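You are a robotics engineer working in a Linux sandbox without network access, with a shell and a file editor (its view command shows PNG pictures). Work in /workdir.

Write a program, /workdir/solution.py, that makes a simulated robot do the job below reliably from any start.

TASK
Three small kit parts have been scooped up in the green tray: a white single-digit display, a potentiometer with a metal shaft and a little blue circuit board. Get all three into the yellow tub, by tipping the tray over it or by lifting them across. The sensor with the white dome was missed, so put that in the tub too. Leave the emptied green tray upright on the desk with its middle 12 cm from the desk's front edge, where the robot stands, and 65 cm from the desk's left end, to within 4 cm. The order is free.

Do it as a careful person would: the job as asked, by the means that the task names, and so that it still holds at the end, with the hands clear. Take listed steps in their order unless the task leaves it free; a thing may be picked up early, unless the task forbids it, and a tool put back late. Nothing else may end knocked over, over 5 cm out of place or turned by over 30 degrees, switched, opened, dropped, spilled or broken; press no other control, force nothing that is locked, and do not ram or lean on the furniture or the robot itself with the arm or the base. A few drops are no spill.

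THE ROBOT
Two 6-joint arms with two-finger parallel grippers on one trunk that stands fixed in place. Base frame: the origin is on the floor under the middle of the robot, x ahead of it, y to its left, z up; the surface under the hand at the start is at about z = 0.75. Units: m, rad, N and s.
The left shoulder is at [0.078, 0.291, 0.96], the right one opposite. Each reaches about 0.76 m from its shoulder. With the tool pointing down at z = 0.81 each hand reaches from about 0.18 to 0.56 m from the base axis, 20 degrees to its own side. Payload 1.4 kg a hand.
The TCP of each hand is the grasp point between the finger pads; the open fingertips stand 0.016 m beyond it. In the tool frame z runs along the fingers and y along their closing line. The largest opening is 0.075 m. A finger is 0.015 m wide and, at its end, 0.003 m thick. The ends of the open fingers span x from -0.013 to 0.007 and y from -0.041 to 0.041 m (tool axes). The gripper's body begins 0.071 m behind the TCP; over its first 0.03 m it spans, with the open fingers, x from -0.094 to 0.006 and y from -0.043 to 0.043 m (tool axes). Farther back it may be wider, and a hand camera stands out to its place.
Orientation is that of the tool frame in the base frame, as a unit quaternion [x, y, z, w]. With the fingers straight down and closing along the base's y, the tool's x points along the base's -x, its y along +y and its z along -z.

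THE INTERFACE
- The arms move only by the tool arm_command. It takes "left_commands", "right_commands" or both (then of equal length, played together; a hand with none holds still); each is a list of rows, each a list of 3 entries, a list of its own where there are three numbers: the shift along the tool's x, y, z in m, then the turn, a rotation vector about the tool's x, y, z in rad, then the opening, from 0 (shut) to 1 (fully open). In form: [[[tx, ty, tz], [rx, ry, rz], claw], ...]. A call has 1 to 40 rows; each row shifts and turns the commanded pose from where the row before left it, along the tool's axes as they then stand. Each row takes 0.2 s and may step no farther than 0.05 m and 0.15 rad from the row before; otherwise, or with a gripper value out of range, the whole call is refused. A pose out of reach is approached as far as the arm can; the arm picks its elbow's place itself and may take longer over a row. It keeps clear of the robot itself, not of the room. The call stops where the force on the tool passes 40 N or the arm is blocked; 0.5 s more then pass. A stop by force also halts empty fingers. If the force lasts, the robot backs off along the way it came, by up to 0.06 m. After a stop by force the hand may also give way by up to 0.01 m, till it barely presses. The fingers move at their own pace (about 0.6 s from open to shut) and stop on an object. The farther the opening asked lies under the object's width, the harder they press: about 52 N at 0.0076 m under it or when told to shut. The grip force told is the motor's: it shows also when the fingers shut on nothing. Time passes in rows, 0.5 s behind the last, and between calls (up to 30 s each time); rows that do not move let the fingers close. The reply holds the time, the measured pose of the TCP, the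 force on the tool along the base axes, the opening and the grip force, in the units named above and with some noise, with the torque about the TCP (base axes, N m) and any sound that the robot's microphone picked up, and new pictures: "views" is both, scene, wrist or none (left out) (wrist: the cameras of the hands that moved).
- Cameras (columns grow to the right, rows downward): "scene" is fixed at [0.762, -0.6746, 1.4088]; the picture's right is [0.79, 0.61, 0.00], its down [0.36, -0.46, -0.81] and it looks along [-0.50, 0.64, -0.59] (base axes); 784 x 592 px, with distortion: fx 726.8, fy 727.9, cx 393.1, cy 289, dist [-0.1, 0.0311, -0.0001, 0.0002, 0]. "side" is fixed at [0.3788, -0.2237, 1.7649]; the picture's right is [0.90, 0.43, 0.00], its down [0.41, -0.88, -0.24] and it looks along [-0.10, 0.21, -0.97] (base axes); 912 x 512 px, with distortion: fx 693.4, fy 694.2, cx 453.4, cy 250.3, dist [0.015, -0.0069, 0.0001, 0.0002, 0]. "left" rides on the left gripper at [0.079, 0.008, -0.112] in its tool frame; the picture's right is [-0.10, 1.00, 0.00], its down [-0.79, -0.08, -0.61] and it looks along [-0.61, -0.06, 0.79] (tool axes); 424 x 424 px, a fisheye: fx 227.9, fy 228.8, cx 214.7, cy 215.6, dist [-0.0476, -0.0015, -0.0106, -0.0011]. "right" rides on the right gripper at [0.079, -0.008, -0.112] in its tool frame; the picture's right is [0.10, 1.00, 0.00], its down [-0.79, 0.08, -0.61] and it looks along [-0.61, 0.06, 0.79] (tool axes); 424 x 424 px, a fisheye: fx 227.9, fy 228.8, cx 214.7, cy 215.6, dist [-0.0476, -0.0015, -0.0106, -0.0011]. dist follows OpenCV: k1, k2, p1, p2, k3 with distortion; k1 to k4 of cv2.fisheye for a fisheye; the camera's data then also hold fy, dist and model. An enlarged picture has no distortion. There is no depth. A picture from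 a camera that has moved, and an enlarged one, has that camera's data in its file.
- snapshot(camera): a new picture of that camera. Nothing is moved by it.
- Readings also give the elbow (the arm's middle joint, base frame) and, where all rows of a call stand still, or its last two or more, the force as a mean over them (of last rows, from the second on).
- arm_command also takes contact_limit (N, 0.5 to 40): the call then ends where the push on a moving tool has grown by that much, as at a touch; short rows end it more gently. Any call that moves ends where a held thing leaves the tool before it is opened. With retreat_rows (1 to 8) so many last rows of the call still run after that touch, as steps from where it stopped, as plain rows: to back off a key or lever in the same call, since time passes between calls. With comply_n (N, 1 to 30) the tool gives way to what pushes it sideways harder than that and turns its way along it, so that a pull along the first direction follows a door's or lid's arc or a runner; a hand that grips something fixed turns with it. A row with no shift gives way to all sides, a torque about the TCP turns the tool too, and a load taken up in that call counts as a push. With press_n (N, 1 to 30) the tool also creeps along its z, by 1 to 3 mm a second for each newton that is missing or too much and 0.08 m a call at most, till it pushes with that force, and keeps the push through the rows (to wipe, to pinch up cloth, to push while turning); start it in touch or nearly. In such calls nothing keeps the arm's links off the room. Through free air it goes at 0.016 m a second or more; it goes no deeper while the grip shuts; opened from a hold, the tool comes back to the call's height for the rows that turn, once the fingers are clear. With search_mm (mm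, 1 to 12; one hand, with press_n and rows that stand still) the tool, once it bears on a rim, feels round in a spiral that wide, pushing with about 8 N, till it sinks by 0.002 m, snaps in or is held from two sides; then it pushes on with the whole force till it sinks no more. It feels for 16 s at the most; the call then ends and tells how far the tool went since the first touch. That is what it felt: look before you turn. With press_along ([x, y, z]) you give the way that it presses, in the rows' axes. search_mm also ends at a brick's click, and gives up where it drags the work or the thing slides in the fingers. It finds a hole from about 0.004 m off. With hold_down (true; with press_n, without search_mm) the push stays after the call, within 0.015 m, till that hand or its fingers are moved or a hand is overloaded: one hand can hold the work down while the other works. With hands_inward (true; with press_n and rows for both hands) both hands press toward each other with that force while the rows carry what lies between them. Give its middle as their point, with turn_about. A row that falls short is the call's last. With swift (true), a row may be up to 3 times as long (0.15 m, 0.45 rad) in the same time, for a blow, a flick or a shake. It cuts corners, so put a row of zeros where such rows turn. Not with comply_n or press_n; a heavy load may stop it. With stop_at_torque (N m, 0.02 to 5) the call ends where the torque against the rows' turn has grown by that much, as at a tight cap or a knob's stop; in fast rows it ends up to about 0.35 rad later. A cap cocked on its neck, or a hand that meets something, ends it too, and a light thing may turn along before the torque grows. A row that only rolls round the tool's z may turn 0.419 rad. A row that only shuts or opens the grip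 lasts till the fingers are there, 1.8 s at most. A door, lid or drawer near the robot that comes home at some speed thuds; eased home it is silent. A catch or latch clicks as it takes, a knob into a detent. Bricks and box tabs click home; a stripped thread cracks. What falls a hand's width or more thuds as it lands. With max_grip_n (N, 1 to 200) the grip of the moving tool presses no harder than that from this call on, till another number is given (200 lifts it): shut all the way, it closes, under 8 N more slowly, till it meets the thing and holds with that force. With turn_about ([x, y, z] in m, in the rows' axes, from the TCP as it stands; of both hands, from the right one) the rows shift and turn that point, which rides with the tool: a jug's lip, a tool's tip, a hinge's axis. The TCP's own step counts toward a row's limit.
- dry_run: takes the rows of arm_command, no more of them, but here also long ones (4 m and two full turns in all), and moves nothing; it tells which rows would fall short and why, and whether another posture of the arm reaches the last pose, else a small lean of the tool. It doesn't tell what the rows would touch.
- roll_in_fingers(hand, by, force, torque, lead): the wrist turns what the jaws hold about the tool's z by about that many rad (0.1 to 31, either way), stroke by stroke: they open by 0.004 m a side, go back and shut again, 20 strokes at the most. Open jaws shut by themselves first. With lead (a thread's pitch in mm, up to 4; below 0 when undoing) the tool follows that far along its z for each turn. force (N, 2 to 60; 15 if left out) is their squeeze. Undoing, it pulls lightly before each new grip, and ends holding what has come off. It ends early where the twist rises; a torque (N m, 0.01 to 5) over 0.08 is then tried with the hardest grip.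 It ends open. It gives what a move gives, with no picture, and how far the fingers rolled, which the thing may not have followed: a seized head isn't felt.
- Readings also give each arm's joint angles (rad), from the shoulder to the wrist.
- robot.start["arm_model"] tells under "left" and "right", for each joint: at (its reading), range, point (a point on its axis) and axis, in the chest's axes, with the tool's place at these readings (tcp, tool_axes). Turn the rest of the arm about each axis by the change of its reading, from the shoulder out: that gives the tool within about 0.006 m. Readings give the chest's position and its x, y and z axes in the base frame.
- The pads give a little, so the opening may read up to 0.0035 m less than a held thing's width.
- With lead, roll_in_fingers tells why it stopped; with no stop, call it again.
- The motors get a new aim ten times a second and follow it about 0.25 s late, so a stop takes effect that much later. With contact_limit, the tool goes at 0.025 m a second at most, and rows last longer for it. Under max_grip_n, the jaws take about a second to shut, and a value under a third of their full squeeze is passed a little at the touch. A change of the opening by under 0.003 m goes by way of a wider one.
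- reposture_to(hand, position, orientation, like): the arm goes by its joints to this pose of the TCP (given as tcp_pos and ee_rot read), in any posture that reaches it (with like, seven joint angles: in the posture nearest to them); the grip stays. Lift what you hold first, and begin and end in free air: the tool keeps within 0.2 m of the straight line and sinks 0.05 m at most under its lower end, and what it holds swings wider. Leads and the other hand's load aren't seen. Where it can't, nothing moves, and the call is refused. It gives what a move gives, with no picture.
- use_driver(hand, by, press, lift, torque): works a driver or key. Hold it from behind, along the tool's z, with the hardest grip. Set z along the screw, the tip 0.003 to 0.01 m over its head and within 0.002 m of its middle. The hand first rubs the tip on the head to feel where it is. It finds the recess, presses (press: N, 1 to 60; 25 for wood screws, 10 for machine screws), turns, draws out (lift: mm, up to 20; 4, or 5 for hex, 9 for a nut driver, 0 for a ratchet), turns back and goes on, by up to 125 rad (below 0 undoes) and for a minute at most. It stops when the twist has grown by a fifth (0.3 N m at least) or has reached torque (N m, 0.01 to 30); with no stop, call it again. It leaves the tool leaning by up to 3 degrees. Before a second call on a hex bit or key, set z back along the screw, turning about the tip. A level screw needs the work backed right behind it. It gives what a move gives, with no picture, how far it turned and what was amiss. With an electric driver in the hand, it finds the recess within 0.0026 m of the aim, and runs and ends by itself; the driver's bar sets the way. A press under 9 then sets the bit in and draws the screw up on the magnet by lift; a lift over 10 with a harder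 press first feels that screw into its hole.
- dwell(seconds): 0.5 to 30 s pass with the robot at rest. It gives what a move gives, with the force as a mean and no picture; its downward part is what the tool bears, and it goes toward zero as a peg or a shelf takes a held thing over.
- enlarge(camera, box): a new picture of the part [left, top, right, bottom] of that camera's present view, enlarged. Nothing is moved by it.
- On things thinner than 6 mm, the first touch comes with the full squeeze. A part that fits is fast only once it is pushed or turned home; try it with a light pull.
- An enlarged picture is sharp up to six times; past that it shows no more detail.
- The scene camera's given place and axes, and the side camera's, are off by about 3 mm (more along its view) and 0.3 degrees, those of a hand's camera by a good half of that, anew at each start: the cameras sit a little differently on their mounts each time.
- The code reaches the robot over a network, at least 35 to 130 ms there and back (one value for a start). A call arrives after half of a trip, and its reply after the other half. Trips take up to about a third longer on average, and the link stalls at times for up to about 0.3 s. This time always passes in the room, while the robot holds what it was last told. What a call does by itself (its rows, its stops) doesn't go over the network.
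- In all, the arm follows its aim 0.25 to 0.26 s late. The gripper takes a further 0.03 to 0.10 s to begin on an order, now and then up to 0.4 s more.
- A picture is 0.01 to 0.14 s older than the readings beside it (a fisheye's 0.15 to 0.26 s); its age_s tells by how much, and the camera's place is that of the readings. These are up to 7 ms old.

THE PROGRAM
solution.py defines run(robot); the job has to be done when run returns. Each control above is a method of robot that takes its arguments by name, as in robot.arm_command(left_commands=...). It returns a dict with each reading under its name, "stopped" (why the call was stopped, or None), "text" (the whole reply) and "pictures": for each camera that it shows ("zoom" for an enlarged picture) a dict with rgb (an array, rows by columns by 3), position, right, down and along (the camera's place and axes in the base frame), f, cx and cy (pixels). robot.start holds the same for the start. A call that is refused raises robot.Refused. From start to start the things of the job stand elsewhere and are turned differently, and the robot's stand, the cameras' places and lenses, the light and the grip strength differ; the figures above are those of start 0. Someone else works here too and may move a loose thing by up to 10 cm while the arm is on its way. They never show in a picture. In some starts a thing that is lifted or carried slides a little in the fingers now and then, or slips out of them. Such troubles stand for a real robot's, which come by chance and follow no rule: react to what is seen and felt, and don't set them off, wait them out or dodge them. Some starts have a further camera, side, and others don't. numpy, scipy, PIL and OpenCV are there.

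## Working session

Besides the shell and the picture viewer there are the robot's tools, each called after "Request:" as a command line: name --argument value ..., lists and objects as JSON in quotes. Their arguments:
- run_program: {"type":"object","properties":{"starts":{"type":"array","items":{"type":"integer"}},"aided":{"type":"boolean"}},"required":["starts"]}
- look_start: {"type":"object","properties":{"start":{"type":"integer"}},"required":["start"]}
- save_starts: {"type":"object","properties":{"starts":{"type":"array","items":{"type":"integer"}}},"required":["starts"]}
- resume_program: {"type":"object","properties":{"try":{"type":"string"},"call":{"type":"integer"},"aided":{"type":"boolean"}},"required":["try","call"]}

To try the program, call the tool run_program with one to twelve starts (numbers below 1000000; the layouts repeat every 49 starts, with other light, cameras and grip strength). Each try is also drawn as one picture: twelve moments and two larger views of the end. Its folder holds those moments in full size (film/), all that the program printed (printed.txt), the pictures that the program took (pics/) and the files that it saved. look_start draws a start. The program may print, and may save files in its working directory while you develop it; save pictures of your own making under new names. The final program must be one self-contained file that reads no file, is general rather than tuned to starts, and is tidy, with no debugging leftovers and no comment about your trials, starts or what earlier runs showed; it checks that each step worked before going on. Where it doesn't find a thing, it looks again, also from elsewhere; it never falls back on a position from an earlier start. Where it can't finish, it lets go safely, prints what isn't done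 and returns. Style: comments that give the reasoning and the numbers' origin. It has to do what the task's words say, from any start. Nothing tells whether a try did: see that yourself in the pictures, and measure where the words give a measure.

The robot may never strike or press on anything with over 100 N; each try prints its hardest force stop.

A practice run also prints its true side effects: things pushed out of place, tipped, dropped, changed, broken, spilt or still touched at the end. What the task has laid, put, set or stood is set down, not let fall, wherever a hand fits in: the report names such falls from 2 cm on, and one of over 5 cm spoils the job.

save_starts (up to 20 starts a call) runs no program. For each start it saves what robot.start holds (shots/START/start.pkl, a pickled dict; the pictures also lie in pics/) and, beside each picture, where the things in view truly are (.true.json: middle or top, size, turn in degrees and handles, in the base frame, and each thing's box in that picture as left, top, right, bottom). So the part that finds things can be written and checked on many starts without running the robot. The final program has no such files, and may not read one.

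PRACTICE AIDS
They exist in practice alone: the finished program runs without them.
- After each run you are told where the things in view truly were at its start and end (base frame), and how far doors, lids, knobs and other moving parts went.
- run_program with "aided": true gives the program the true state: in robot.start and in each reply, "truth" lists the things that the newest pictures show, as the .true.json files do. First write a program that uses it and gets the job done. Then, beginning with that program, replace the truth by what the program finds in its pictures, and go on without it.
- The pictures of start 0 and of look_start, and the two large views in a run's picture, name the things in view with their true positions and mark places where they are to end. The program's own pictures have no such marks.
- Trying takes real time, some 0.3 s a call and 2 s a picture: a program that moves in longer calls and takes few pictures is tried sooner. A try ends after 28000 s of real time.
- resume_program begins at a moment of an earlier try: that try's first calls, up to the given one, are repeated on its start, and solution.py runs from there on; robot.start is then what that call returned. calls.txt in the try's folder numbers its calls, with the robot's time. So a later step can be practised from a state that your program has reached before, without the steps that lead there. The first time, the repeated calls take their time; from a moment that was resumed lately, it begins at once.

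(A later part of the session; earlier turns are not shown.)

```bash
cd /workdir; sed -n 1,420p src/f_job.py
```

```text
from d_plan import *


# ---------------------------------------------------------------- knowing the room

# Where a search starts if nothing speaks for another place.
AHEAD = np.array([0.3, 0.0, DESK])


class Bench:
    """The two arms, and what their pictures and the fixed cameras have shown."""

    def __init__(self, robot):
        self.robot = robot
        self.arms = [Arm(robot, 'left'), Arm(robot, 'right')]
        pictures = robot.start['pictures']
        # The camera that looks down most steeply comes first.
        self.cameras = sorted(set(pictures) - {'left', 'right'}, key=lambda name: pictures[name]['along'][2])
        self.fixed, self.bins, self.surveyed, self.ground = {}, {}, {}, Ground()
        self.unseen = False

    def clutter(self, around=None):
        cells = WORKSPACE.at(DESK)
        free = np.zeros(cells.shape[:2], bool)
        for known in self.bins.values():
            free |= known.outside(cells) < 0.008
        return self.ground.heaps(free, around)

    def obstacles(self, around=None):
        return [*self.clutter(around), *self.bins.values()]

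    def park(self, arm):
        """Beside its own shoulder a hand is clear of the other arm and of the cameras."""
        bearing = arm.outward * np.radians(50)
        place = arm.chain.base * [1, 1, 0] + 0.25 * heading(bearing) + 0.96 * UP
        at, axes = arm.pose
        if arm.span(at) < 0.22 and at[2] > 0.85:
            # Folded so tightly, the hand would sweep its camera through the shoulder.
            arm.glide(at + 0.08 * heading(arm.bearing(at)) + 0.04 * UP, axes, speed=0.12)
        if np.linalg.norm(at - place) > 0.03:
            travel(arm, self.obstacles(), place, tool_axes(bearing, np.radians(20)))

    def use(self, arm):
        """Give one arm the room, and learn its errors if they are not known yet."""
        for other in self.arms:
            if other is not arm:
                self.park(other)
        if arm.sightings:
            return arm
        self.survey()
        arm.fingers(arm.FULL_OPENING)
        arm.check_eye()
        views = []
        for kind in sorted((TRAY, TUB), key=lambda kind: kind not in self.bins):
            # Either bin will do, should the other be too far from this arm.
            with suppress(Trouble):
                self.inspect(arm, kind)
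                views.append(arm.look())
        # A bin that was moved a little meanwhile would have been put down to the arm's error.
        if not (self.survey() and arm.sightings):
            arm.error, arm.sightings = np.zeros(9), []
            raise Trouble(f'the {arm.side} hand could not take its bearings from tray and tub')
        for view in views:
            self.ground.add(view)
        return arm

    def look_from_above(self, arm, point, distance=0.09):
        plan = plan_look(arm, self.obstacles(), point, distance)
        if plan.place is None:
            raise Trouble(f'the {arm.side} hand cannot get over what it is to look at')
        if arm.opening:
            arm.opening = plan.opening
        travel(arm, self.obstacles(), plan.place, plan.axes)

    def enlarge(self, name, point, radius):
        return take_picture(self.robot, name, self.fixed[name].box_around(point, radius))

    def sweep(self, arm, near):
        """Whole pictures from a hand, over those six places within its reach that are
        nearest to a point. Each picture shows 0.2 m round its place, so they overlap."""
        x, y, z = grid([0.28, 0.44, 0.6], [-0.12, 0.06, 0.25, 0.45], [DESK])
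        places = np.c_[x, arm.outward * y, z]
        for place in places[np.argsort(np.linalg.norm(places - near, axis=1))[:6]]:
            self.look_from_above(arm, place, 0.2)
            yield arm.look()

    def vantages(self, near):
        """Whole pictures from ever more places, each with its camera's name and the means
        to enlarge it."""
        self.survey()
        for name, view in self.fixed.items():
            yield name, view, partial(self.enlarge, name)
        for arm in sorted(self.arms, key=lambda arm: arm.span(near)):
            for view in self.sweep(self.use(arm), near):
                yield arm.side, view, arm.look

    def survey(self):
        """With the arms out of the way, find tray and tub from the fixed cameras. Tells
        whether they stand as they did the last time."""
        for arm in self.arms:
            self.park(arm)
        self.fixed = {name: take_picture(self.robot, name) for name in self.cameras}
        last, self.surveyed = self.surveyed, {}
        for kind in (TRAY, TUB):
            best = 0.3
            for name, view in self.fixed.items():
                guess = find_bin(view, kind)
                if guess:
                    zoom = self.enlarge(name, guess.middle, kind.length / 2 + 0.04)
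                    turn, shift, share = fit_rim(zoom, guess, level=True)
                    if share > best:
                        best, self.surveyed[kind] = share, Bin(kind, guess.middle + shift, guess.yaw + turn[2])
                if best > 0.7:
                    break
        self.bins.update(self.surveyed)
        return all(np.linalg.norm(found.middle - last.get(kind, found).middle) < 0.008
                   for kind, found in self.surveyed.items())

    def search(self, arm, kind):
        """Find a bin that is not where it was, or that the fixed cameras did not show."""
        def views():
            yield arm.look()
            yield from (take_picture(self.robot, name) for name in self.cameras)
            yield from self.sweep(arm, self.bins[kind].middle if kind in self.bins else AHEAD)

        found = next(filter(None, (find_bin(view, kind) for view in views())), None)
        if not found:
            raise Trouble(f'the {kind.name} is out of sight')
        self.bins[kind] = found

    def inspect(self, arm, kind):
        """Look closely at a bin. Gives the picture, in which the bin shows at its known place."""
        for attempt in range(4):
            if attempt or kind not in self.bins:
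                self.search(arm, kind)
            self.look_from_above(arm, self.bins[kind].middle)
            view = arm.look(self.bins[kind].middle, kind.length / 2 + 0.04)
            guess = find_bin(view, kind)
            if not guess:
                continue
            turned, shift, share = fit_rim(view, guess, level=False)
            # It takes most of the rim to tell a tilt of the hand from a shift of the bin.
            if share > (0.7 if arm.sightings else 0.5):
                self.calibrate(arm, view, kind, guess.middle + shift, rot(turned) @ guess.axes)
                return view
            if arm.sightings and (found := refined(view, guess, 0.3)):
                self.bins[kind] = found
                return view
        raise Trouble(f'the {kind.name} was not seen from close by')

    def calibrate(self, arm, view, kind, middle, axes):
        """Learn both the arm's error and a bin's place from how its rim seems to lie."""
        known, yaw = self.bins[kind], np.arctan2(axes[1, 0], axes[0, 0])
        twist = wrap(known.yaw - yaw, kind.period)
        # A difference within the arm's likely error is put down to the arm, a larger one
        # to the bin having been moved. Its height and its level rim hold either way.
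        slack = 1.0 if arm.sightings else 3.0
        unmoved = (not known.rough and np.linalg.norm(middle - known.middle) < 0.014 * slack
                   and abs(twist) < np.radians(4) * slack)
        true = Bin(kind, known.middle, yaw + twist) if unmoved else Bin(kind, middle, yaw)
        place, tool = arm.pose
        righting = true.axes @ axes.T
        doubt = np.array([0.008, 0.008, 0.02, 0.004, 0.004, 0.001])
        if not unmoved:
            doubt[2:5] = 1.0
        arm.learn(righting, true.middle + righting @ (place - middle) - place, doubt)
        change = arm.pose[1] @ tool.T
        long_side = change @ axes[:, 0]
        found = Bin(kind, arm.pose[0] + change @ (middle - place), np.arctan2(long_side[1], long_side[0]))
        view.move(found.axes @ axes.T, found.middle - middle, middle)
        self.bins[kind] = found

    def glance(self, arm, kind):
        """A bin as it shows from where the hand is, or None."""
        known = self.bins[kind]
        view = arm.look(known.middle, kind.length / 2 + 0.04)
        # Fingers and beam hide much of the rim, so a fifth has to do at the known place.
        return refined(view, known, 0.2) or refined(view, find_bin(view, kind), 0.4)

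    def confirm(self, arm, kind, plan):
        """Check that a bin has not been moved while the hand came. Gives the plan, moved
        along by what small difference there is, or None if the bin needs a new look."""
        known, found = self.bins[kind], self.glance(arm, kind)
        # If that new look has just been had, the rim cannot be seen from here at all.
        hidden, self.unseen = self.unseen, not found
        if not found:
            return plan if hidden else None
        self.bins[kind] = found
        twist = wrap(found.yaw - known.yaw, kind.period)
        if np.linalg.norm(found.middle - known.middle) + kind.length / 2 * abs(twist) > 0.012:
            return None
        turn = rot(twist * UP)
        return plan._replace(place=found.middle + turn @ (plan.place - known.middle), axes=turn @ plan.axes)

    def lookout(self, arm, front, expected):
        """Go between the tray and where the desk's end is expected. Gives the means to take
        pictures there, or None. Their camera is turned until the tray shows in its known
        place, so the hand's own tilt drops out."""
        tray = self.bins[TRAY]
        plan = plan_lookout(arm, front, np.array([tray.middle, front.at(0.08, expected)]))
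        arm.opening = plan.opening
        travel(arm, self.obstacles(), plan.place, plan.axes)
        eye = arm.look()
        seen = find_bin(eye, TRAY)
        if not seen:
            return None
        turn = np.cross(*unit(np.array([seen.middle, tray.middle]) - eye.position))

        def look(*around):
            view = arm.look(*around)
            view.move(rot(turn), np.zeros(3), view.position)
            return view

        return look if np.linalg.norm(turn) < np.radians(3) else None


# ---------------------------------------------------------------- the job

FROM_FRONT, FROM_LEFT, PARTS = 0.12, 0.65, 3
# Seen at a slant, the desk's rounded end shows this much nearer than its true measure.
HIDDEN_END = 0.008
# Shut jaws that read less than this hold none of the small things.
EMPTY = 0.003
# What a hand has taken: its points in tool axes and the grasp that took it.
Load = namedtuple('Load', 'arm points grasp is_sensor')


def apart(places, others):
    return [place for place in places if all(np.linalg.norm(place - other) > 0.02 for other in others)]


class Job(Bench):
    def __init__(self, robot):
        super().__init__(robot)
        self.goal = self.sensor = self.parts = self.carrier = None
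        self.load = self.let_go = self.last_touch = None
        self.parts_done, self.sensor_done, self.sensor_touched = 0, False, False
        self.filled, self.spots, self.shun = 0.0, [], []
        self.not_sensor, self.not_stray = [], []
        self.before = {}
        self.shaken, self.checked, self.tries = False, False, Counter()

    def begin(self):
        self.survey()
        for view in self.fixed.values():
            self.ground.add(view)
            self.ground.add_box(view)
        self.before = self.fixed

    # The tray

    def find_goal(self):
        """Measure the tray's goal from the desk's edges; two pictures must agree on the end."""
        arm = self.use(self.arms[0])

        def front_in(views):
            # Chance lines, such as the side of a thing on the desk, are under 0.25 m long.
            edges = [find_front(view, self.bins[TRAY]) for view in views]
            return max((edge for edge in edges if edge.length > 0.3),
                       key=lambda edge: edge.length, default=None)

        front, goals = front_in(self.fixed.values()), []
        for expected in FROM_LEFT + np.array([0.05, -0.1, 0.2, -0.25, 0.0]):
            square_on = Edge(0.0, np.r_[self.bins[TRAY].middle[:2] - [0.2, 0], DESK], 0.0)
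            look = self.lookout(arm, front or square_on, expected)
            view = look and look()
            front = front or (view and front_in([view]))
            end = view and front and find_end(view, front, 0.15, 1.2)
            if not end:
                self.inspect(arm, TRAY)
                continue
            # Blur lets the bright floor eat a pixel or two into the desk, less so when enlarged.
            end = find_end(look(front.at(0.1, end), 0.13), front, end - 0.05, end + 0.06) or end
            goal = front.at(FROM_FRONT, end + HIDDEN_END - FROM_LEFT)
            for other in goals:
                if np.linalg.norm(goal - other) < 0.025:
                    if not self.survey():
                        raise Trouble('a bin was moved while the desk was measured from it')
                    self.goal = (goal + other) / 2
                    return
            goals.append(goal)
        raise Trouble("the desk's edges were not seen")

    def tray_off(self):
        return np.linalg.norm((self.bins[TRAY].middle - self.goal)[:2])

    def hover(self, arm, plan, obstacles):
        """Wait over the start of the run-in. From there on shoulder and elbow each keep
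        turning one way, which makes their friction foreseeable."""
        arm.opening = plan.opening
        travel(arm, obstacles, plan.place - RUN_IN * plan.axes[:, 2] + HOVER * UP, plan.axes)

    def approach(self, arm, plan, start=None):
        """Come in two stages, so that the hand is in line before it is among things; unless
        told otherwise it runs in along its fingers. Tells how far short it stayed."""
        start = plan.place - RUN_IN * plan.axes[:, 2] if start is None else start
        for _ in range(3):
            arm.glide(start, plan.axes)
            arm.anchor()
            off = arm.settle(start, plan.axes)
            arm.anchor()
            if off < 0.005:
                break
            arm.rise(start[2] + HOVER)
        else:
            raise Trouble(f'the {arm.side} hand did not come into line')
        arm.glide(plan.place, plan.axes, speed=0.03)
        # More than friction explains, and it has met something: then it must not push on.
        short = np.linalg.norm(arm.pose[0] - plan.place)
        if short > 0.003 + 0.014 * arm.span(plan.place):
            return short
        return arm.settle(plan.place, plan.axes)

    def shift_tray(self):
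        """Pinch a wall and carry the tray to its goal, just clear of the desk."""
        def plans(arm):
            return plan_shift(arm, [*self.clutter(), self.bins[TUB]], self.parts or [],
                              self.bins[TRAY], self.goal)

        arm = self.use(min(self.arms, key=lambda arm: plans(arm)[0].cost + 8 * arm.span(self.goal)))
        self.parts = parts_in_tray(self.inspect(arm, TRAY), self.bins[TRAY])
        pinch, end = plans(arm)
        if pinch.place is None:
            raise Trouble('the tray is out of reach')
        self.hover(arm, pinch, self.obstacles())
        pinch, tray = self.confirm(arm, TRAY, pinch), self.bins[TRAY]
        if not pinch:
            return
        if self.approach(arm, pinch) > 0.007:
            raise Trouble("the fingers did not get over the tray's wall")
        if not 0.0004 < arm.fingers(0.0, max_grip_n=35) < 0.005:
            raise Trouble("the fingers do not hold the tray's wall")
        self.ground.bare |= tray.outside(WORKSPACE.at(DESK)) < 0
        rim = tray.rim()[0][::3]
        load = (np.vstack([rim, rim - 0.016 * UP]) - pinch.place) @ pinch.axes
        arm.glide(pinch.place + 0.008 * UP, pinch.axes, speed=0.03)
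        travel(arm, [self.clutter()[1], self.bins[TUB]], end.place + 0.008 * UP, end.axes, load, speed=0.07)
        arm.glide(end.place, end.axes, speed=0.03)
        arm.settle(end.place, end.axes, within=0.003, tries=2)
        turn = end.axes @ pinch.axes.T
        self.bins[TRAY] = Bin(TRAY, end.place + turn @ (tray.middle - pinch.place),
                              tray.yaw + rotvec(turn)[2], rough=True)
        arm.fingers(pinch.opening)
        arm.rise(end.place[2] + RUN_IN + HOVER)
        self.parts = parts_in_tray(self.inspect(arm, TRAY), self.bins[TRAY])

    # Taking the small things

    def best_arm(self, thing):
        """The arm that can both take a thing there and set it down in the tub."""
        load = PAD + 0.012 * np.vstack([np.eye(3), -np.eye(3)])

        def cost(arm):
            return (plan_grasp(arm, self.obstacles(thing), thing).cost
                    + plan_release(arm, self.obstacles(), self.bins[TUB], load, 0.034).cost
                    + 8 * arm.span(thing.middle))

        return min(self.arms, key=cost)

    def arm_for(self, place):
        """The best arm for a small thing whose shape is not known yet."""
        chart = Chart(place, 0.02, 0.002)
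        disc = np.linalg.norm(chart.xy - place[:2], axis=-1) < 0.012
        return self.best_arm(Part(chart, disc, DESK + WALL, np.float32(disc)))

    def take_from_tray(self, is_sensor=False):
        self.carrier = self.carrier or self.arm_for(self.bins[TRAY].middle)
        arm = self.use(self.carrier)
        self.parts = parts_in_tray(self.inspect(arm, TRAY), self.bins[TRAY])
        if not self.parts:
            return
        obstacles = self.obstacles()
        options = []
        for part in self.parts:
            around = [Hollow(self.bins[TRAY]), *(other for other in self.parts if other is not part)]
            options.append((plan_grasp(arm, obstacles + around, part, self.shun), part))
        plan, part = min(options, key=lambda option: option[0].cost)
        if plan.place is None:
            self.carrier = None
            raise Trouble('the parts are out of reach')
        self.hover(arm, plan, obstacles)
        if checked := self.confirm(arm, TRAY, plan):
            self.pick(arm, checked, (part.cloud - plan.place) @ plan.axes, is_sensor)

    def locate_sensor(self):
        """Enlarge the likeliest places of each whole picture until one is the sensor. In
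        full view it scores 0.6 to 0.85; other things score up to 0.5."""
        # What the fixed cameras miss is most likely hidden by the box.
        near = self.ground.behind_box(self.fixed[self.cameras[0]].position)
        for _, view, enlarge in self.vantages(AHEAD if near is None else near):
            for place in apart(sensor_candidates(view, 5), self.not_sensor):
                zoom = enlarge(place, 0.04)
                sensor = fit_sensor(zoom, place, 0.012)
                if sensor.likeness > 0.55:
                    sensor.middle = zoom.on_plane(zoom.project(sensor.middle), Sensor.STANDING)
                    return sensor
        self.not_sensor.clear()
        raise Trouble('the sensor was not found')

    def sight_sensor(self, arm):
        """Measure the sensor from the hand. Its height is known, which sets the arm's."""
        known = self.sensor
        view = arm.look(known.middle, 0.04)
        # From under 25 degrees above it, a free search would mistake its distance and turn.
        grazing = unit(view.position - known.middle)[2] < np.sin(np.radians(25))
        found = fit_sensor(view, known.middle, 0.022, known.yaw if grazing else None)
        sharp = found.likeness > (0.35 if grazing else 0.47) and found.sharpened(view)
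        # Without sharp edges the distance is a guess, which holds only if nothing has moved.
        if not (sharp or found.likeness > 0.47 and np.linalg.norm(found.middle - known.middle) < 0.012):
            self.sensor = None
            self.not_sensor += [] if grazing else [known.middle]
            raise Trouble('the sensor is not where it seemed to be')
        found = sharp or found
        shift = np.r_[known.middle[:2], Sensor.STANDING] - found.middle
        slack = 0.004 if np.linalg.norm(shift) < 0.02 else 1.0
        place, axes = arm.pose
        arm.learn(np.eye(3), shift, np.array([1, 1, 1, slack, slack, 0.001]))
        turn = arm.pose[1] @ axes.T
        found.middle, found.yaw = arm.pose[0] + turn @ (found.middle - place), found.yaw + rotvec(turn)[2]
        self.sensor = found
```

```bash
cd /workdir; sed -n 420,640p src/f_job.py; cat dev/watch.py dev/spy.py
```

```text
        self.sensor = found
        return found

    def take_in_sight(self, arm, sight, is_sensor):
        """Take a thing outside the tray. The arm's error changes with its posture, so
        `sight` measures the thing anew until the hand hovers where it is to grasp."""
        plan = NO_PLAN
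        for _ in range(5):
            thing = sight()
            last, obstacles = plan, self.obstacles(thing)
            plan = plan_grasp(arm, obstacles, thing, self.shun, last.axes)
            if plan.place is None:
                raise Trouble('a thing lies out of reach')
            if (last.place is not None and np.linalg.norm(plan.place - last.place) < 0.012
                    and np.linalg.norm(plan.axes - last.axes) < 0.16):
                break
            self.hover(arm, plan, obstacles)
        self.pick(arm, plan, (thing.cloud - plan.place) @ plan.axes, is_sensor, thing is self.sensor)

    def take_sensor(self):
        self.sensor = self.sensor or self.locate_sensor()
        arm = self.use(self.best_arm(self.sensor))
        self.look_from_above(arm, self.sensor.middle)
        self.take_in_sight(arm, partial(self.sight_sensor, arm), True)

    def centre_on_sensor(self, arm, plan):
        """A last look, with the sensor between the open fingers, takes out the 2 to 3 mm by
        which the arm's error has changed on the way. A poor pinch would squeeze it away."""
        seen = self.sensor.tracked(arm.look(self.sensor.middle, 0.04))
        if seen:
            shift, twist = seen.middle - self.sensor.middle, wrap(seen.yaw - self.sensor.yaw, np.pi)
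            if np.linalg.norm(shift) > 0.006 or abs(twist) > np.radians(8):
                raise Trouble('the sensor has been pushed')
            arm.settle(plan.place + shift, plan.axes, within=0.001)

    def sight_stray(self, arm, place):
        """The small thing that lies at a place, on the wood or on the mat."""
        view, chart = arm.look(place, 0.06), Chart(place, 0.05, 0.001)
        region = np.linalg.norm(chart.xy - place[:2], axis=-1) < 0.05
        floor = DESK + 0.002 * (WORKSPACE.read(np.float32(self.ground.bare), place[None])[0] < 0.5)
        for known in self.bins.values():
            region &= known.silhouette(view, chart, floor + 0.006) == 0
        near = [part for part in find_parts(view, chart, floor, region)
                if 1.2e-4 < part.area < 12e-4 and np.linalg.norm(part.middle - place) < 0.025]
        if not near:
            self.not_stray.append(place)
            raise Trouble('what looked like a dropped thing is none')
        return min(near, key=lambda part: np.linalg.norm(part.middle - place))

    def take_stray(self, is_sensor):
        """Look for a thing that was dropped, nearest first to where it was last held."""
        for name, view, _ in self.vantages(self.last_touch):
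            places = self.ground.newcomers(view, self.before.get(name), self.bins.values())
            places = [place for place in apart(places, self.not_stray)
                      if np.linalg.norm((place - self.last_touch)[:2]) < 0.45]
            if places:
                place = min(places, key=lambda place: np.linalg.norm(place - self.last_touch))
                break
        else:
            self.tries[self.fetch_sensor if is_sensor else self.fetch_part] += 3
            raise Trouble('the dropped thing is out of sight')
        arm = self.use(self.arm_for(place))
        self.look_from_above(arm, place)
        if is_sensor:
            upright = fit_sensor(arm.look(place, 0.04), place, 0.022)
            if upright.likeness > 0.52:
                self.sensor = upright
                return
        self.take_in_sight(arm, partial(self.sight_stray, arm, place), is_sensor)

    def fetch_part(self):
        self.take_stray(False)

    def fetch_sensor(self):
        self.take_from_tray(True)
        if not self.parts:
            self.take_stray(True)
        self.parts = []

    def pick(self, arm, plan, points, is_sensor, on_its_feet=False):
        """Pinch and lift a thing whose points are given in tool axes."""
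        arm.opening = plan.opening
        self.shun.append(plan.axes[:, 1])
        self.last_touch = plan.place
        self.sensor_touched |= is_sensor
        # A poor pinch can push the sensor out of reach; in the tray it costs only a try.
        if self.approach(arm, plan) > (0.004 if is_sensor else 0.007):
            raise Trouble('the fingers met something on their way in')
        if on_its_feet:
            self.centre_on_sensor(arm, plan)
        if arm.fingers(0.0, max_grip_n=20) < EMPTY:
            raise Trouble('the fingers caught nothing')
        self.load = Load(arm, points[::len(points) // 80 + 1], plan, is_sensor)
        self.tries[self.deliver] = 0
        # Drawing back a little first takes the thing out from under any rim beside it.
        arm.glide(plan.place + 0.01 * (UP - plan.axes[:, 2]), plan.axes)
        arm.rise(plan.place[2] + CARRY)
        self.hold_on()
        self.shun.clear()

    # Into the tub

    def hold_on(self):
        if self.load.arm.width < EMPTY:
            raise Trouble('the thing has slipped out')

    def deliver(self):
        """Set the load down on the tub's floor, or on what lies there."""
        arm, points = self.load.arm, self.load.points
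        for attempt in range(4):
            self.hold_on()
            if attempt:
                self.inspect(arm, TUB)
            plan = plan_release(arm, self.obstacles(), self.bins[TUB], points, arm.width + 0.009,
                                self.spots, self.shun)
            if plan.place is None:
                raise Trouble('the tub is out of reach')
            travel(arm, self.obstacles(), plan.place + CARRY * UP, plan.axes, points, speed=0.12)
            if plan := self.confirm(arm, TUB, plan):
                break
        else:
            raise Trouble('the tub does not stay in one place')
        self.hold_on()
        self.shun.append(plan.axes[:, 1])
        # Things in the tub are up to 25 mm high; what stops the load sooner is the rim.
        if self.approach(arm, plan, plan.place + TUB.height * UP) > 0.025:
            raise Trouble("the load met the tub's rim")
        self.hold_on()
        arm.fingers(plan.opening)
        self.spots.append(np.r_[(plan.place + plan.axes @ points.mean(0))[:2], self.bins[TUB].middle[2]])
        self.load, self.let_go, self.last_touch = None, self.load, arm.pose[0]
        self.shun.clear()
        arm.rise(plan.place[2] + CARRY)

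    def count(self):
        """A thing is in the tub if it left the fingers between its walls, or else if more
        of its floor is covered than before; a thing covers 1 to 7 cm^2."""
        filled = filling(self.inspect(self.use(self.let_go.arm), TUB), self.bins[TUB])
        tub = self.bins[TUB]
        within = tub.outside(self.last_touch) < -0.008 and self.last_touch[2] < tub.middle[2] + 0.005
        if within or filled > self.filled + 1.5e-4:
            self.sensor_done |= self.let_go.is_sensor
            self.parts_done += not self.let_go.is_sensor
        self.filled, self.let_go = filled, None

    # Keeping order

    def recover(self):
        """After a trouble: keep what is still held, get the hands clear, and look afresh."""
        if self.load and self.load.arm.fingers(0.0) < EMPTY:
            self.load, self.let_go, self.last_touch = None, self.load, self.load.arm.pose[0]
        for arm in self.arms:
            if not (self.load and self.load.arm is arm):
                arm.opening = max(arm.opening, arm.width + 0.008, 0.02)
                if arm.pose[0][2] < DESK + CARRY:
                    arm.fingers(arm.opening)
            arm.rise(DESK + CARRY + 0.015)
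        if not self.load:
            self.survey()
        self.shaken = False

    def put_back(self):
        """A load that cannot be delivered is set down, if possible where it was taken."""
        arm, points, grasp, _ = self.load
        with suppress(Trouble):
            travel(arm, self.obstacles(), grasp.place + CARRY * UP, grasp.axes, points, speed=0.12)
        place, axes = arm.pose
        with suppress(Trouble):
            arm.glide(np.r_[place[:2], grasp.place[2] + 0.002], axes, speed=0.04)
        arm.fingers(arm.width + 0.009)
        self.load, self.shaken = None, True
        self.carrier = next(other for other in self.arms if other is not arm)

    def next_step(self):
        """The first step that is needed and has not used up its tries."""
        sensor_astray = not self.sensor_done and self.sensor_touched and not self.sensor
        found_bins = len(self.bins) == 2
        steps = [(self.recover, self.shaken, 50),
                 (self.deliver, self.load, 3),
                 (self.put_back, self.load, 30),
                 (self.count, self.let_go, 16),
                 (self.begin, not self.before, 3),
                 (self.find_goal, self.goal is None, 5),
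                 (self.shift_tray, found_bins and self.goal is not None and self.tray_off() > 0.02, 8),
                 (self.take_from_tray, found_bins and self.parts != [], 14),
                 (self.fetch_part, self.last_touch is not None and self.parts == []
                  and self.parts_done < PARTS, 6),
                 (self.fetch_sensor, sensor_astray, 6),
                 (self.take_sensor, found_bins and not self.sensor_done, 6),
                 (self.survey, not self.checked, 4)]
        return next((step for step, needed, limit in steps if needed and self.tries[step] < limit), None)

    def work(self):
        while step := self.next_step():
            self.tries[step] += 1
            self.checked = step == self.survey
            try:
                step()
            except (Trouble, self.robot.Refused) as trouble:
                print(f'Trouble in {step.__name__}: {trouble}')
                self.shaken = True

    def undone(self):
        placed = self.goal is not None and self.tray_off() < 0.035
        return [text for text, done in (
            (f'only {self.parts_done} of the {PARTS} parts were seen to reach the tub', self.parts_done >= PARTS),
            ('the tray is not known to be empty', self.parts == []),
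            ('the sensor was not seen to reach the tub', self.sensor_done),
            ('the tray is not at its place', placed)) if not done]


def run(robot):
    job = Job(robot)
    job.work()
    undone = job.undone()
    print('Not done: ' + '; '.join(undone) if undone else 'Done.')
from spy import *
import f_job,d_plan,functools
from f_job import *
from t13 import eul
from data import deskf
mm=lambda x:(np.asarray(x)*1000).round(1)
def trace(spy,obj,name,before=None,after=None):
    f=getattr(obj,name)
    @functools.wraps(f)
    def g(*a,**k):
        if before: before(*a,**k)
        try: r=f(*a,**k)
        except Trouble as e:
            if not hasattr(e,'seen'): e.seen=1; spy.note('TROUBLE',name,e)
            raise
        if after: after(r,*a,**k)
        return r
    setattr(obj,name,g)
def instrument(S,J):
    T=S.T
    def err(k):
        t=T.get(KEY[0] if k is TRAY else KEY[1]); b=J.bins.get(k)
        if not b: return ['none']
        if not t: return [b.middle[:2].round(3),np.degrees(b.yaw).round(1)]
        return mm((b.middle-t['c'])[:2]),np.degrees(wrap(b.yaw-np.radians(t['yaw']),k.period)).round(1)
    def insp(r,arm,k,*a): S.note('inspect',arm.side,k.name,*err(k),np.degrees(arm.error[:6]).round(1),mm(arm.error[6:]).round()); keep(S,'inspect '+k.name,r,bin=(J.bins[k].middle,J.bins[k].yaw))
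    trace(S,J,'inspect',after=insp)
    trace(S,J,'glance',after=lambda r,arm,k:S.note('glance',k.name,r and (mm((r.middle-J.bins[k].middle)[:2]),np.degrees(wrap(r.yaw-J.bins[k].yaw,k.period)).round(1)),*err(k)))
    def surv(r):
        S.note('survey',*err(TRAY),*err(TUB))
        for c,v in J.fixed.items(): keep(S,'parked '+c,v)
    trace(S,J,'survey',after=surv)
    trace(S,J,'search',before=lambda arm,k:S.note('SEARCH',k.name))
    trace(S,J,'approach',after=lambda r,arm,p,*a:S.note('approach',arm.side,mm(r),eul(p,arm),'o',mm(p.opening),'err',mm(arm.pose[0]-p.place),'bend %.2f'%(arm.joints[2]-.24)))
    trace(S,J,'sight_sensor',after=lambda r,arm:S.note('sight',round(r.likeness,2),r.middle,np.degrees(r.yaw).round()))
    trace(S,J,'sight_stray',after=lambda r,arm,p:S.note('stray',p,r.middle,int(r.area*1e6)))
    trace(S,J,'count',after=lambda r:S.note('count',J.parts_done,J.sensor_done,int(J.filled*1e6)))
    def goal(r):
        S.note('goal',J.goal)
        if 'desk' in T: S.note('goal err',mm((J.goal-deskf(T)(.28,.1))@rot(UP*np.radians(T['desk']['yaw']+90))))
    trace(S,J,'find_goal',after=goal)
    for n in('shift_tray','take_from_tray','take_sensor','find_goal','recover','fetch_part','fetch_sensor','deliver','put_back'):
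        trace(S,J,n,before=lambda *a,n=n:S.note('==',n))
    for a in J.arms:
        trace(S,a,'fingers',after=lambda r,o,**k:S.note('  fingers',round(o,4),r))
        trace(S,a,'check_eye',after=lambda r,a=a:S.note('  eye',a.side,r,mm(a.eye_error)))
        trace(S,a,'look',after=lambda r,*p,a=a:keep(S,('zoom ' if p else 'wide ')+a.side,r,pose=a.pose,at=p))
    def fs(r,v,near,rad,yaw=None): S.note('  fit_sensor',near,round(r.likeness,2)); keep(S,'sensor',v,near=near,r=rad)
    trace(S,f_job,'fit_sensor',after=fs)
    trace(S,Sensor,'sharpened',after=lambda r,s,v:S.note('  sharp',r and ('%.2f'%r.likeness,mm(r.middle-s.middle),np.degrees(r.yaw-s.yaw).round(1))))
    trace(S,Sensor,'tracked',after=lambda r,s,v:(S.note('  tracked',r and ('%.2f'%r.likeness,mm(r.middle-s.middle),np.degrees(r.yaw-s.yaw).round(1))),setattr(S,'seen',r)))
    trace(S,f_job,'parts_in_tray',after=lambda r,*a:S.note('  parts',[int(p.area*1e6) for p in r]))
    trace(S,f_job,'find_front',after=lambda r,*a:S.note('  front',round(np.degrees(r.inward),1),r.point,round(r.length,2)))
    trace(S,f_job,'find_end',after=lambda r,v,f,a,b:(S.note('  end',r),keep(S,'lookout' if b==1.2 else 'endzoom',v)))
    import c_bins
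    trace(S,c_bins,'fit_rim',after=lambda r,*a,**k:r[2]<.7 and S.note('  level share',round(r[2],2)))
    trace(S,f_job,'fit_rim',after=lambda r,*a,**k:r[2]<.7 and S.note('  rim share',round(r[2],2)))
    trace(S,J.ground,'newcomers',after=lambda r,*a:S.note('  newcomers',[p[:2].round(3) for p in r]))
class Enough(Exception): pass
def run(robot,side=True,troubles=5):
    S=Spy(robot,side); J=Job(S); instrument(S,J)
    def stop():
        if J.tries[J.recover]>troubles or S.t>800: raise Enough
    trace(S,J,'next_step',before=stop)
    try: J.work(); print(J.undone() or 'Done')
    except Enough: print('ENOUGH')
    except Exception: S.note(traceback.format_exc()); print('CRASH',traceback.format_exc()[-200:])
    S.note('END',*[(k[:6],(S.T[k]['c']).round(3)) for k in KEY if k in S.T]); dump()
def sensor_only(robot,side=False,troubles=2):
    S=Spy(robot,side); J=Job(S); instrument(S,J)
    try:
        J.begin()
        for k in range(troubles+1):
            try: J.take_sensor(); break
            except Trouble as t: print('Trouble',t); J.recover()
        if J.load: S.dwell(seconds=1.0); print('held',J.load.arm.width)
    except Exception: S.note(traceback.format_exc()); print('CRASH',traceback.format_exc()[-200:])
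    S.note('END',*[(k[:6],(S.T[k]['c']).round(3)) for k in KEY if k in S.T]); dump()

def sensor_many(robot,side=False,times=3):
    S=Spy(robot,side); J=Job(S); instrument(S,J); T=S.T
    def pos(): t=T['motion sensor']; return '%s y%s t%s'%(mm(t['c']-c0).round(),t['yaw'],t.get('tilt',0))
    def app(r,arm,p,*a): print(eul(p,arm),'core',mm((J.sensor.core-p.place)@p.axes),'got',mm((J.sensor.core-arm.pose[0])@arm.pose[1]),'h%.1f'%((arm.pose[0][2]-tips_below(arm.pose[1],p.opening)-J.sensor.floor)*1000),end=' ')
    trace(S,J,'approach',after=app)
    trace(S,J,'centre_on_sensor',after=lambda r,arm,p:print('seen',S.seen and mm((S.seen.middle-J.sensor.middle)@p.axes),'now',S.seen and mm((S.seen.core-arm.pose[0])@arm.pose[1]),end=' '))
    try:
        J.begin(); arm=J.arms[1]; J.park(J.arms[0]); arm.fingers(.075); arm.check_eye(); J.inspect(arm,TUB); J.ground.add(arm.look())
        J.sensor=J.locate_sensor(); c0=T['motion sensor']['c']
        for k in range(times):
            try:
                J.look_from_above(arm,J.sensor.middle); J.take_in_sight(arm,partial(J.sight_sensor,arm),True)
                g=J.load.grasp; w=arm.width; arm.look(); print('w%.1f'%(w*1000),pos(),end=' ')
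                J.look_from_above(arm,J.bins[TUB].middle); arm.look(); print('carried w%.1f'%(arm.width*1000),end=' '); J.hold_on()
                travel(arm,J.obstacles(),g.place+CARRY*UP,g.axes,speed=.12); away=g.place+.01*(UP-g.axes[:,2]); arm.glide(np.r_[away[:2],g.place[2]+CARRY],g.axes); arm.glide(away,g.axes); arm.glide(g.place+.001*UP,g.axes,speed=.03)
                arm.fingers(g.opening+.002); J.load=None; arm.glide(away,g.axes); arm.glide(g.place+.04*UP,g.axes); arm.look(); print('back',pos())
            except Trouble as t: print('Trouble',t); J.recover(); J.let_go=None; J.shun.clear()
            if not J.sensor: break
    except Exception: S.note(traceback.format_exc()); print('CRASH',traceback.format_exc()[-200:])
    dump()

def settle_test(robot):
    import b_arm
    S=Spy(robot,False); J=Job(S); J.park(J.arms[0]); arm=J.arms[1]; rng=np.random.default_rng(1); D=np.radians
    def pose(bend):
        if bend is None: return np.array([.36,-.1,.87])+rng.normal(0,.02,3)*[1,1,.2],tool_axes(D(30+rng.normal(0,20)),D(15))
        ax=tool_axes(D(39),D(57),D(-25)); p=np.array([.66,-.035,.83])+rng.normal(0,.003,3); u=heading(arm.bearing(p))
        while arm.chain.bend(arm.solve(p,ax))>bend: p=p+.0002*u
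        return p,ax
    for bend in(.23,.30,.40):
      for b_arm.LEVER in(.08,.2):
        R=[]
        for k in range(6):
            p,ax=pose(bend); row=[]
            try:
                arm.glide(p+[-.06,-.02,.1],ax,.18); arm.anchor(); arm.glide(p+HOVER*UP,ax,.18); arm.anchor()
                arm.glide(p+.018*UP,ax); row+=[arm.pose[0]-p-.018*UP]
                arm.anchor(); arm.settle(p+.018*UP,ax,tries=2); arm.anchor(); row+=[arm.pose[0]-p-.018*UP]
                arm.glide(p,ax,.03); row+=[arm.pose[0]-p]
                for i in range(3): arm.settle(p,ax,tries=1); row+=[arm.pose[0]-p]
                R.append(row); S.note(bend,b_arm.LEVER,mm(row).ravel(),arm.chain.bend(arm.joints).round(2),np.degrees(rotvec(arm.pose[1]@ax.T)).round(1))
            except Trouble as t: print(t)
        R=np.array(R); print(bend,b_arm.LEVER,'rms',mm(np.sqrt((R**2).sum(2).mean(0))),'max',mm(np.linalg.norm(R,axis=2).max(0)),'z',mm(R[:,:,2].mean(0)))
    dump()

def pinch_map(robot,trials,site=(.33,-.72)):
    """Carries the sensor to free wood and tries sloped pinches on it: (tilt, roll, core x, core z, askew) each."""
    S=Spy(robot,False); J=Job(S); T=S.T; D=np.radians; site=np.r_[site,.7603]
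    def true(): t=T['motion sensor']; return t['c'].copy(),t['yaw'],t.get('tilt',0)
    try:
        J.begin(); arm=J.use(J.arms[1]); J.take_sensor(); g=J.load.grasp; s=J.sensor; print(eul(g,arm),mm((s.core-g.place)@g.axes)); Sensor.STANDING=.7603
        want=arm.bearing(site)+D(15)-np.pi/2
        def put(place,axes,s,opening,high):
            sw=arm.bearing(site)-arm.bearing(s.middle); turn=rot(UP*(sw+wrap(want-s.yaw-sw,np.pi))); p=site+turn@(place-s.middle); ax=turn@axes
            if high:
                if not arm.reaches(p,ax): print('unreachable put'); turn=rot(UP*sw); p=site+turn@(place-s.middle); ax=turn@axes
                travel(arm,J.obstacles(),p+CARRY*UP,ax,speed=.12)
            with suppress(Trouble): arm.glide(p+.008*UP,ax); arm.anchor(); arm.glide(p+.001*UP,ax,.03)
            arm.fingers(opening+.006); arm.glide(p+.003*UP-.02*ax[:,2],ax); arm.glide(p+.03*UP-.02*ax[:,2],ax)
            J.sensor=Sensor(np.r_[site,want],1)
        put(g.place,g.axes,s,g.opening,True); J.load=None
        for tilt,roll,cx,cz,askew in trials:
            arm.opening=.05; p=J.sensor.middle; ax=tool_axes(arm.bearing(p)+D(5),D(35)); travel(arm,[],p-ax@[.04,0,.09],ax)
            s=J.sight_sensor(arm); c0,y0,t0=true()
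            if t0: print('tilted'); break
            def plan(s):
                ax=tool_axes(0,D(tilt),D(roll)); a=s.yaw+D(askew)-np.arctan2(ax[1,1],ax[0,1]); b=arm.bearing(s.middle); ax=rot(UP*(b+wrap(a-b,np.pi)))@ax
                e=(s.cloud-s.core)@ax[:,1]; return Plan(0,s.core+ax[:,1]*(e.min()+e.max())/2-ax@[cx/1000,0,cz/1000],ax,np.ptp(e)+.010)
            J.hover(arm,plan(s),[]); s=J.sight_sensor(arm); pl=plan(s); h=pl.place[2]-tips_below(pl.axes,pl.opening)-.75
            e=J.approach(arm,pl); rel=(s.core-arm.pose[0])@arm.pose[1]*1000
            v=arm.look(s.middle,.04); keep(S,'final',v,trial=(tilt,roll,cx,cz),pose=arm.pose,sensor=(s.middle,s.yaw))
            f=s.tracked(v) or s; seen=' seen(%.2f) %s'%(f.likeness,mm((f.core-arm.pose[0])@arm.pose[1]))
            w=arm.fingers(0.,max_grip_n=20); row='t%d r%d a%d core %d,%d got %.1f,%.1f h%.1f w%.1f'%(tilt,roll,askew,cx,cz,rel[0],rel[2],h*1000,w*1000)+seen
            try:
                if w>.01:
                    up=pl.place+.012*UP; arm.glide(up,pl.axes); arm.glide(up-.03*heading(arm.bearing(up)),pl.axes,.12); arm.glide(up,pl.axes,.12)
            except Trouble as t: row+=' LEFT'
            arm.look(s.middle,.04); c,y,t=true(); held=arm.width>.01
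            u=heading(s.yaw+np.pi/2); u=u*np.sign(u@heading(arm.bearing(c))); d=(c-c0-(arm.pose[0]-pl.place)*held)
            row+=' %s w%.1f fwd %.0f up %.0f turn %.0f tilt %s'%('HELD' if held else 'lost',arm.width*1000,d@u*1000,d[2]*1000,np.degrees(wrap(D(y-y0))),t); S.note(row); print(row)
            if held: put(pl.place,pl.axes,s,pl.opening,False)
            else:
                arm.fingers(pl.opening); arm.glide(pl.place+.03*UP-.02*pl.axes[:,2],pl.axes); J.sensor=Sensor(np.r_[c[:2],.7603,s.yaw],1)
                if np.linalg.norm(c[:2]-site[:2])>.03 or abs(wrap(s.yaw+D(y-y0)-want,np.pi))>.6:
                    J.ground.bare[:]|=np.linalg.norm(WORKSPACE.xy-site[:2],axis=-1)<.2; J.shun.clear(); J.take_sensor(); g=J.load.grasp; put(g.place,g.axes,J.sensor,g.opening,True); J.load=None
    except Exception: S.note(traceback.format_exc()); print('CRASH',traceback.format_exc()[-300:])
    dump()
"""Development harness: records truth, pictures and moves; not part of the final program."""
import sys; sys.path.insert(0,'/workdir/src'); sys.path.insert(0,'/workdir/dev')
import pickle,time,traceback,warnings,numpy as np,cv2
warnings.simplefilter('ignore'); np.set_printoptions(suppress=True,linewidth=200,precision=4)
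OUT=open('notes.txt','w'); LOG=[]; CALLS=[]
KEY=('parts tray','spent cell tub','motion sensor','single-digit display','potentiometer','motor driver board')
class Spy:
    def __init__(s,robot,side=True):
        s.robot=robot; s.start=dict(robot.start); s.T={}; s.t=0; s.n=0; s.Refused=robot.Refused; s.upd(robot.start)
        if not side: s.start['pictures']={k:v for k,v in s.start['pictures'].items() if k!='side'}
    def upd(s,r):
        s.t=r.get('time',s.t)
        for t in r.get('truth',[]):
            n=t['name']; c=np.array(t.get('centre',t.get('top')))
            if n in KEY and n in s.T and np.linalg.norm((c-s.T[n]['c'])[:2])>.003: s.note('   MOVED',n,s.T[n]['c'],'->',c,t.get('yaw'),t.get('tilt'))
            s.T[n]=dict(t,c=c)
    def note(s,*a): print('%5.1f #%d'%(s.t,s.n),*a,file=OUT,flush=True)
    def __getattr__(s,name):
        f=getattr(s.robot,name)
        def call(**kw):
            r=f(**kw); s.n+=1; s.upd(r); CALLS.append((s.n,name,kw,{k:v for k,v in r.items() if k not in('pictures','truth')}))
            if name=='arm_command':
                ex=[l for l in r['text'].split('\n') if not l.startswith(('left_','right_','chest','time','left joints','right joints'))]
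                ex+=[l for l in r['text'].split('\n') if 'out of reach' in l and l not in ex]
                ex=[l for l in ex if 'stops so far' not in l]
                if ex or r['stopped']: s.note('   TEXT',r['stopped'],ex)
                for side in('left','right'):
                    if side+'_commands' in kw and np.linalg.norm(r[side+'_contact_force'])>18: s.note('   FORCE',r[side+'_contact_force'],r[side+'_tcp_pos'])
            return r
        return call
def keep(spy,tag,v,**kw):
    d={k:np.copy(x) if isinstance(x,np.ndarray) else x for k,x in v.__dict__.items() if k not in('rgb','colours','hand')}
    LOG.append(dict(tag=tag,n=spy.n,png=cv2.imencode('.png',v.rgb)[1],view=d,hand=cv2.imencode('.png',np.uint8(v.hand>.1))[1],T={k:spy.T[k] for k in KEY+('desk',) if k in spy.T},**kw))
def dump(): pickle.dump(LOG,open('log.pkl','wb')); pickle.dump(CALLS,open('calls.pkl','wb'))
def trace(spy,obj,name,before=None,after=None):
    f=getattr(obj,name)
    def g(*a,**k):
        if before: before(*a,**k)
        r=f(*a,**k)
        if after: after(r,*a,**k)
        return r
    setattr(obj,name,g)
```

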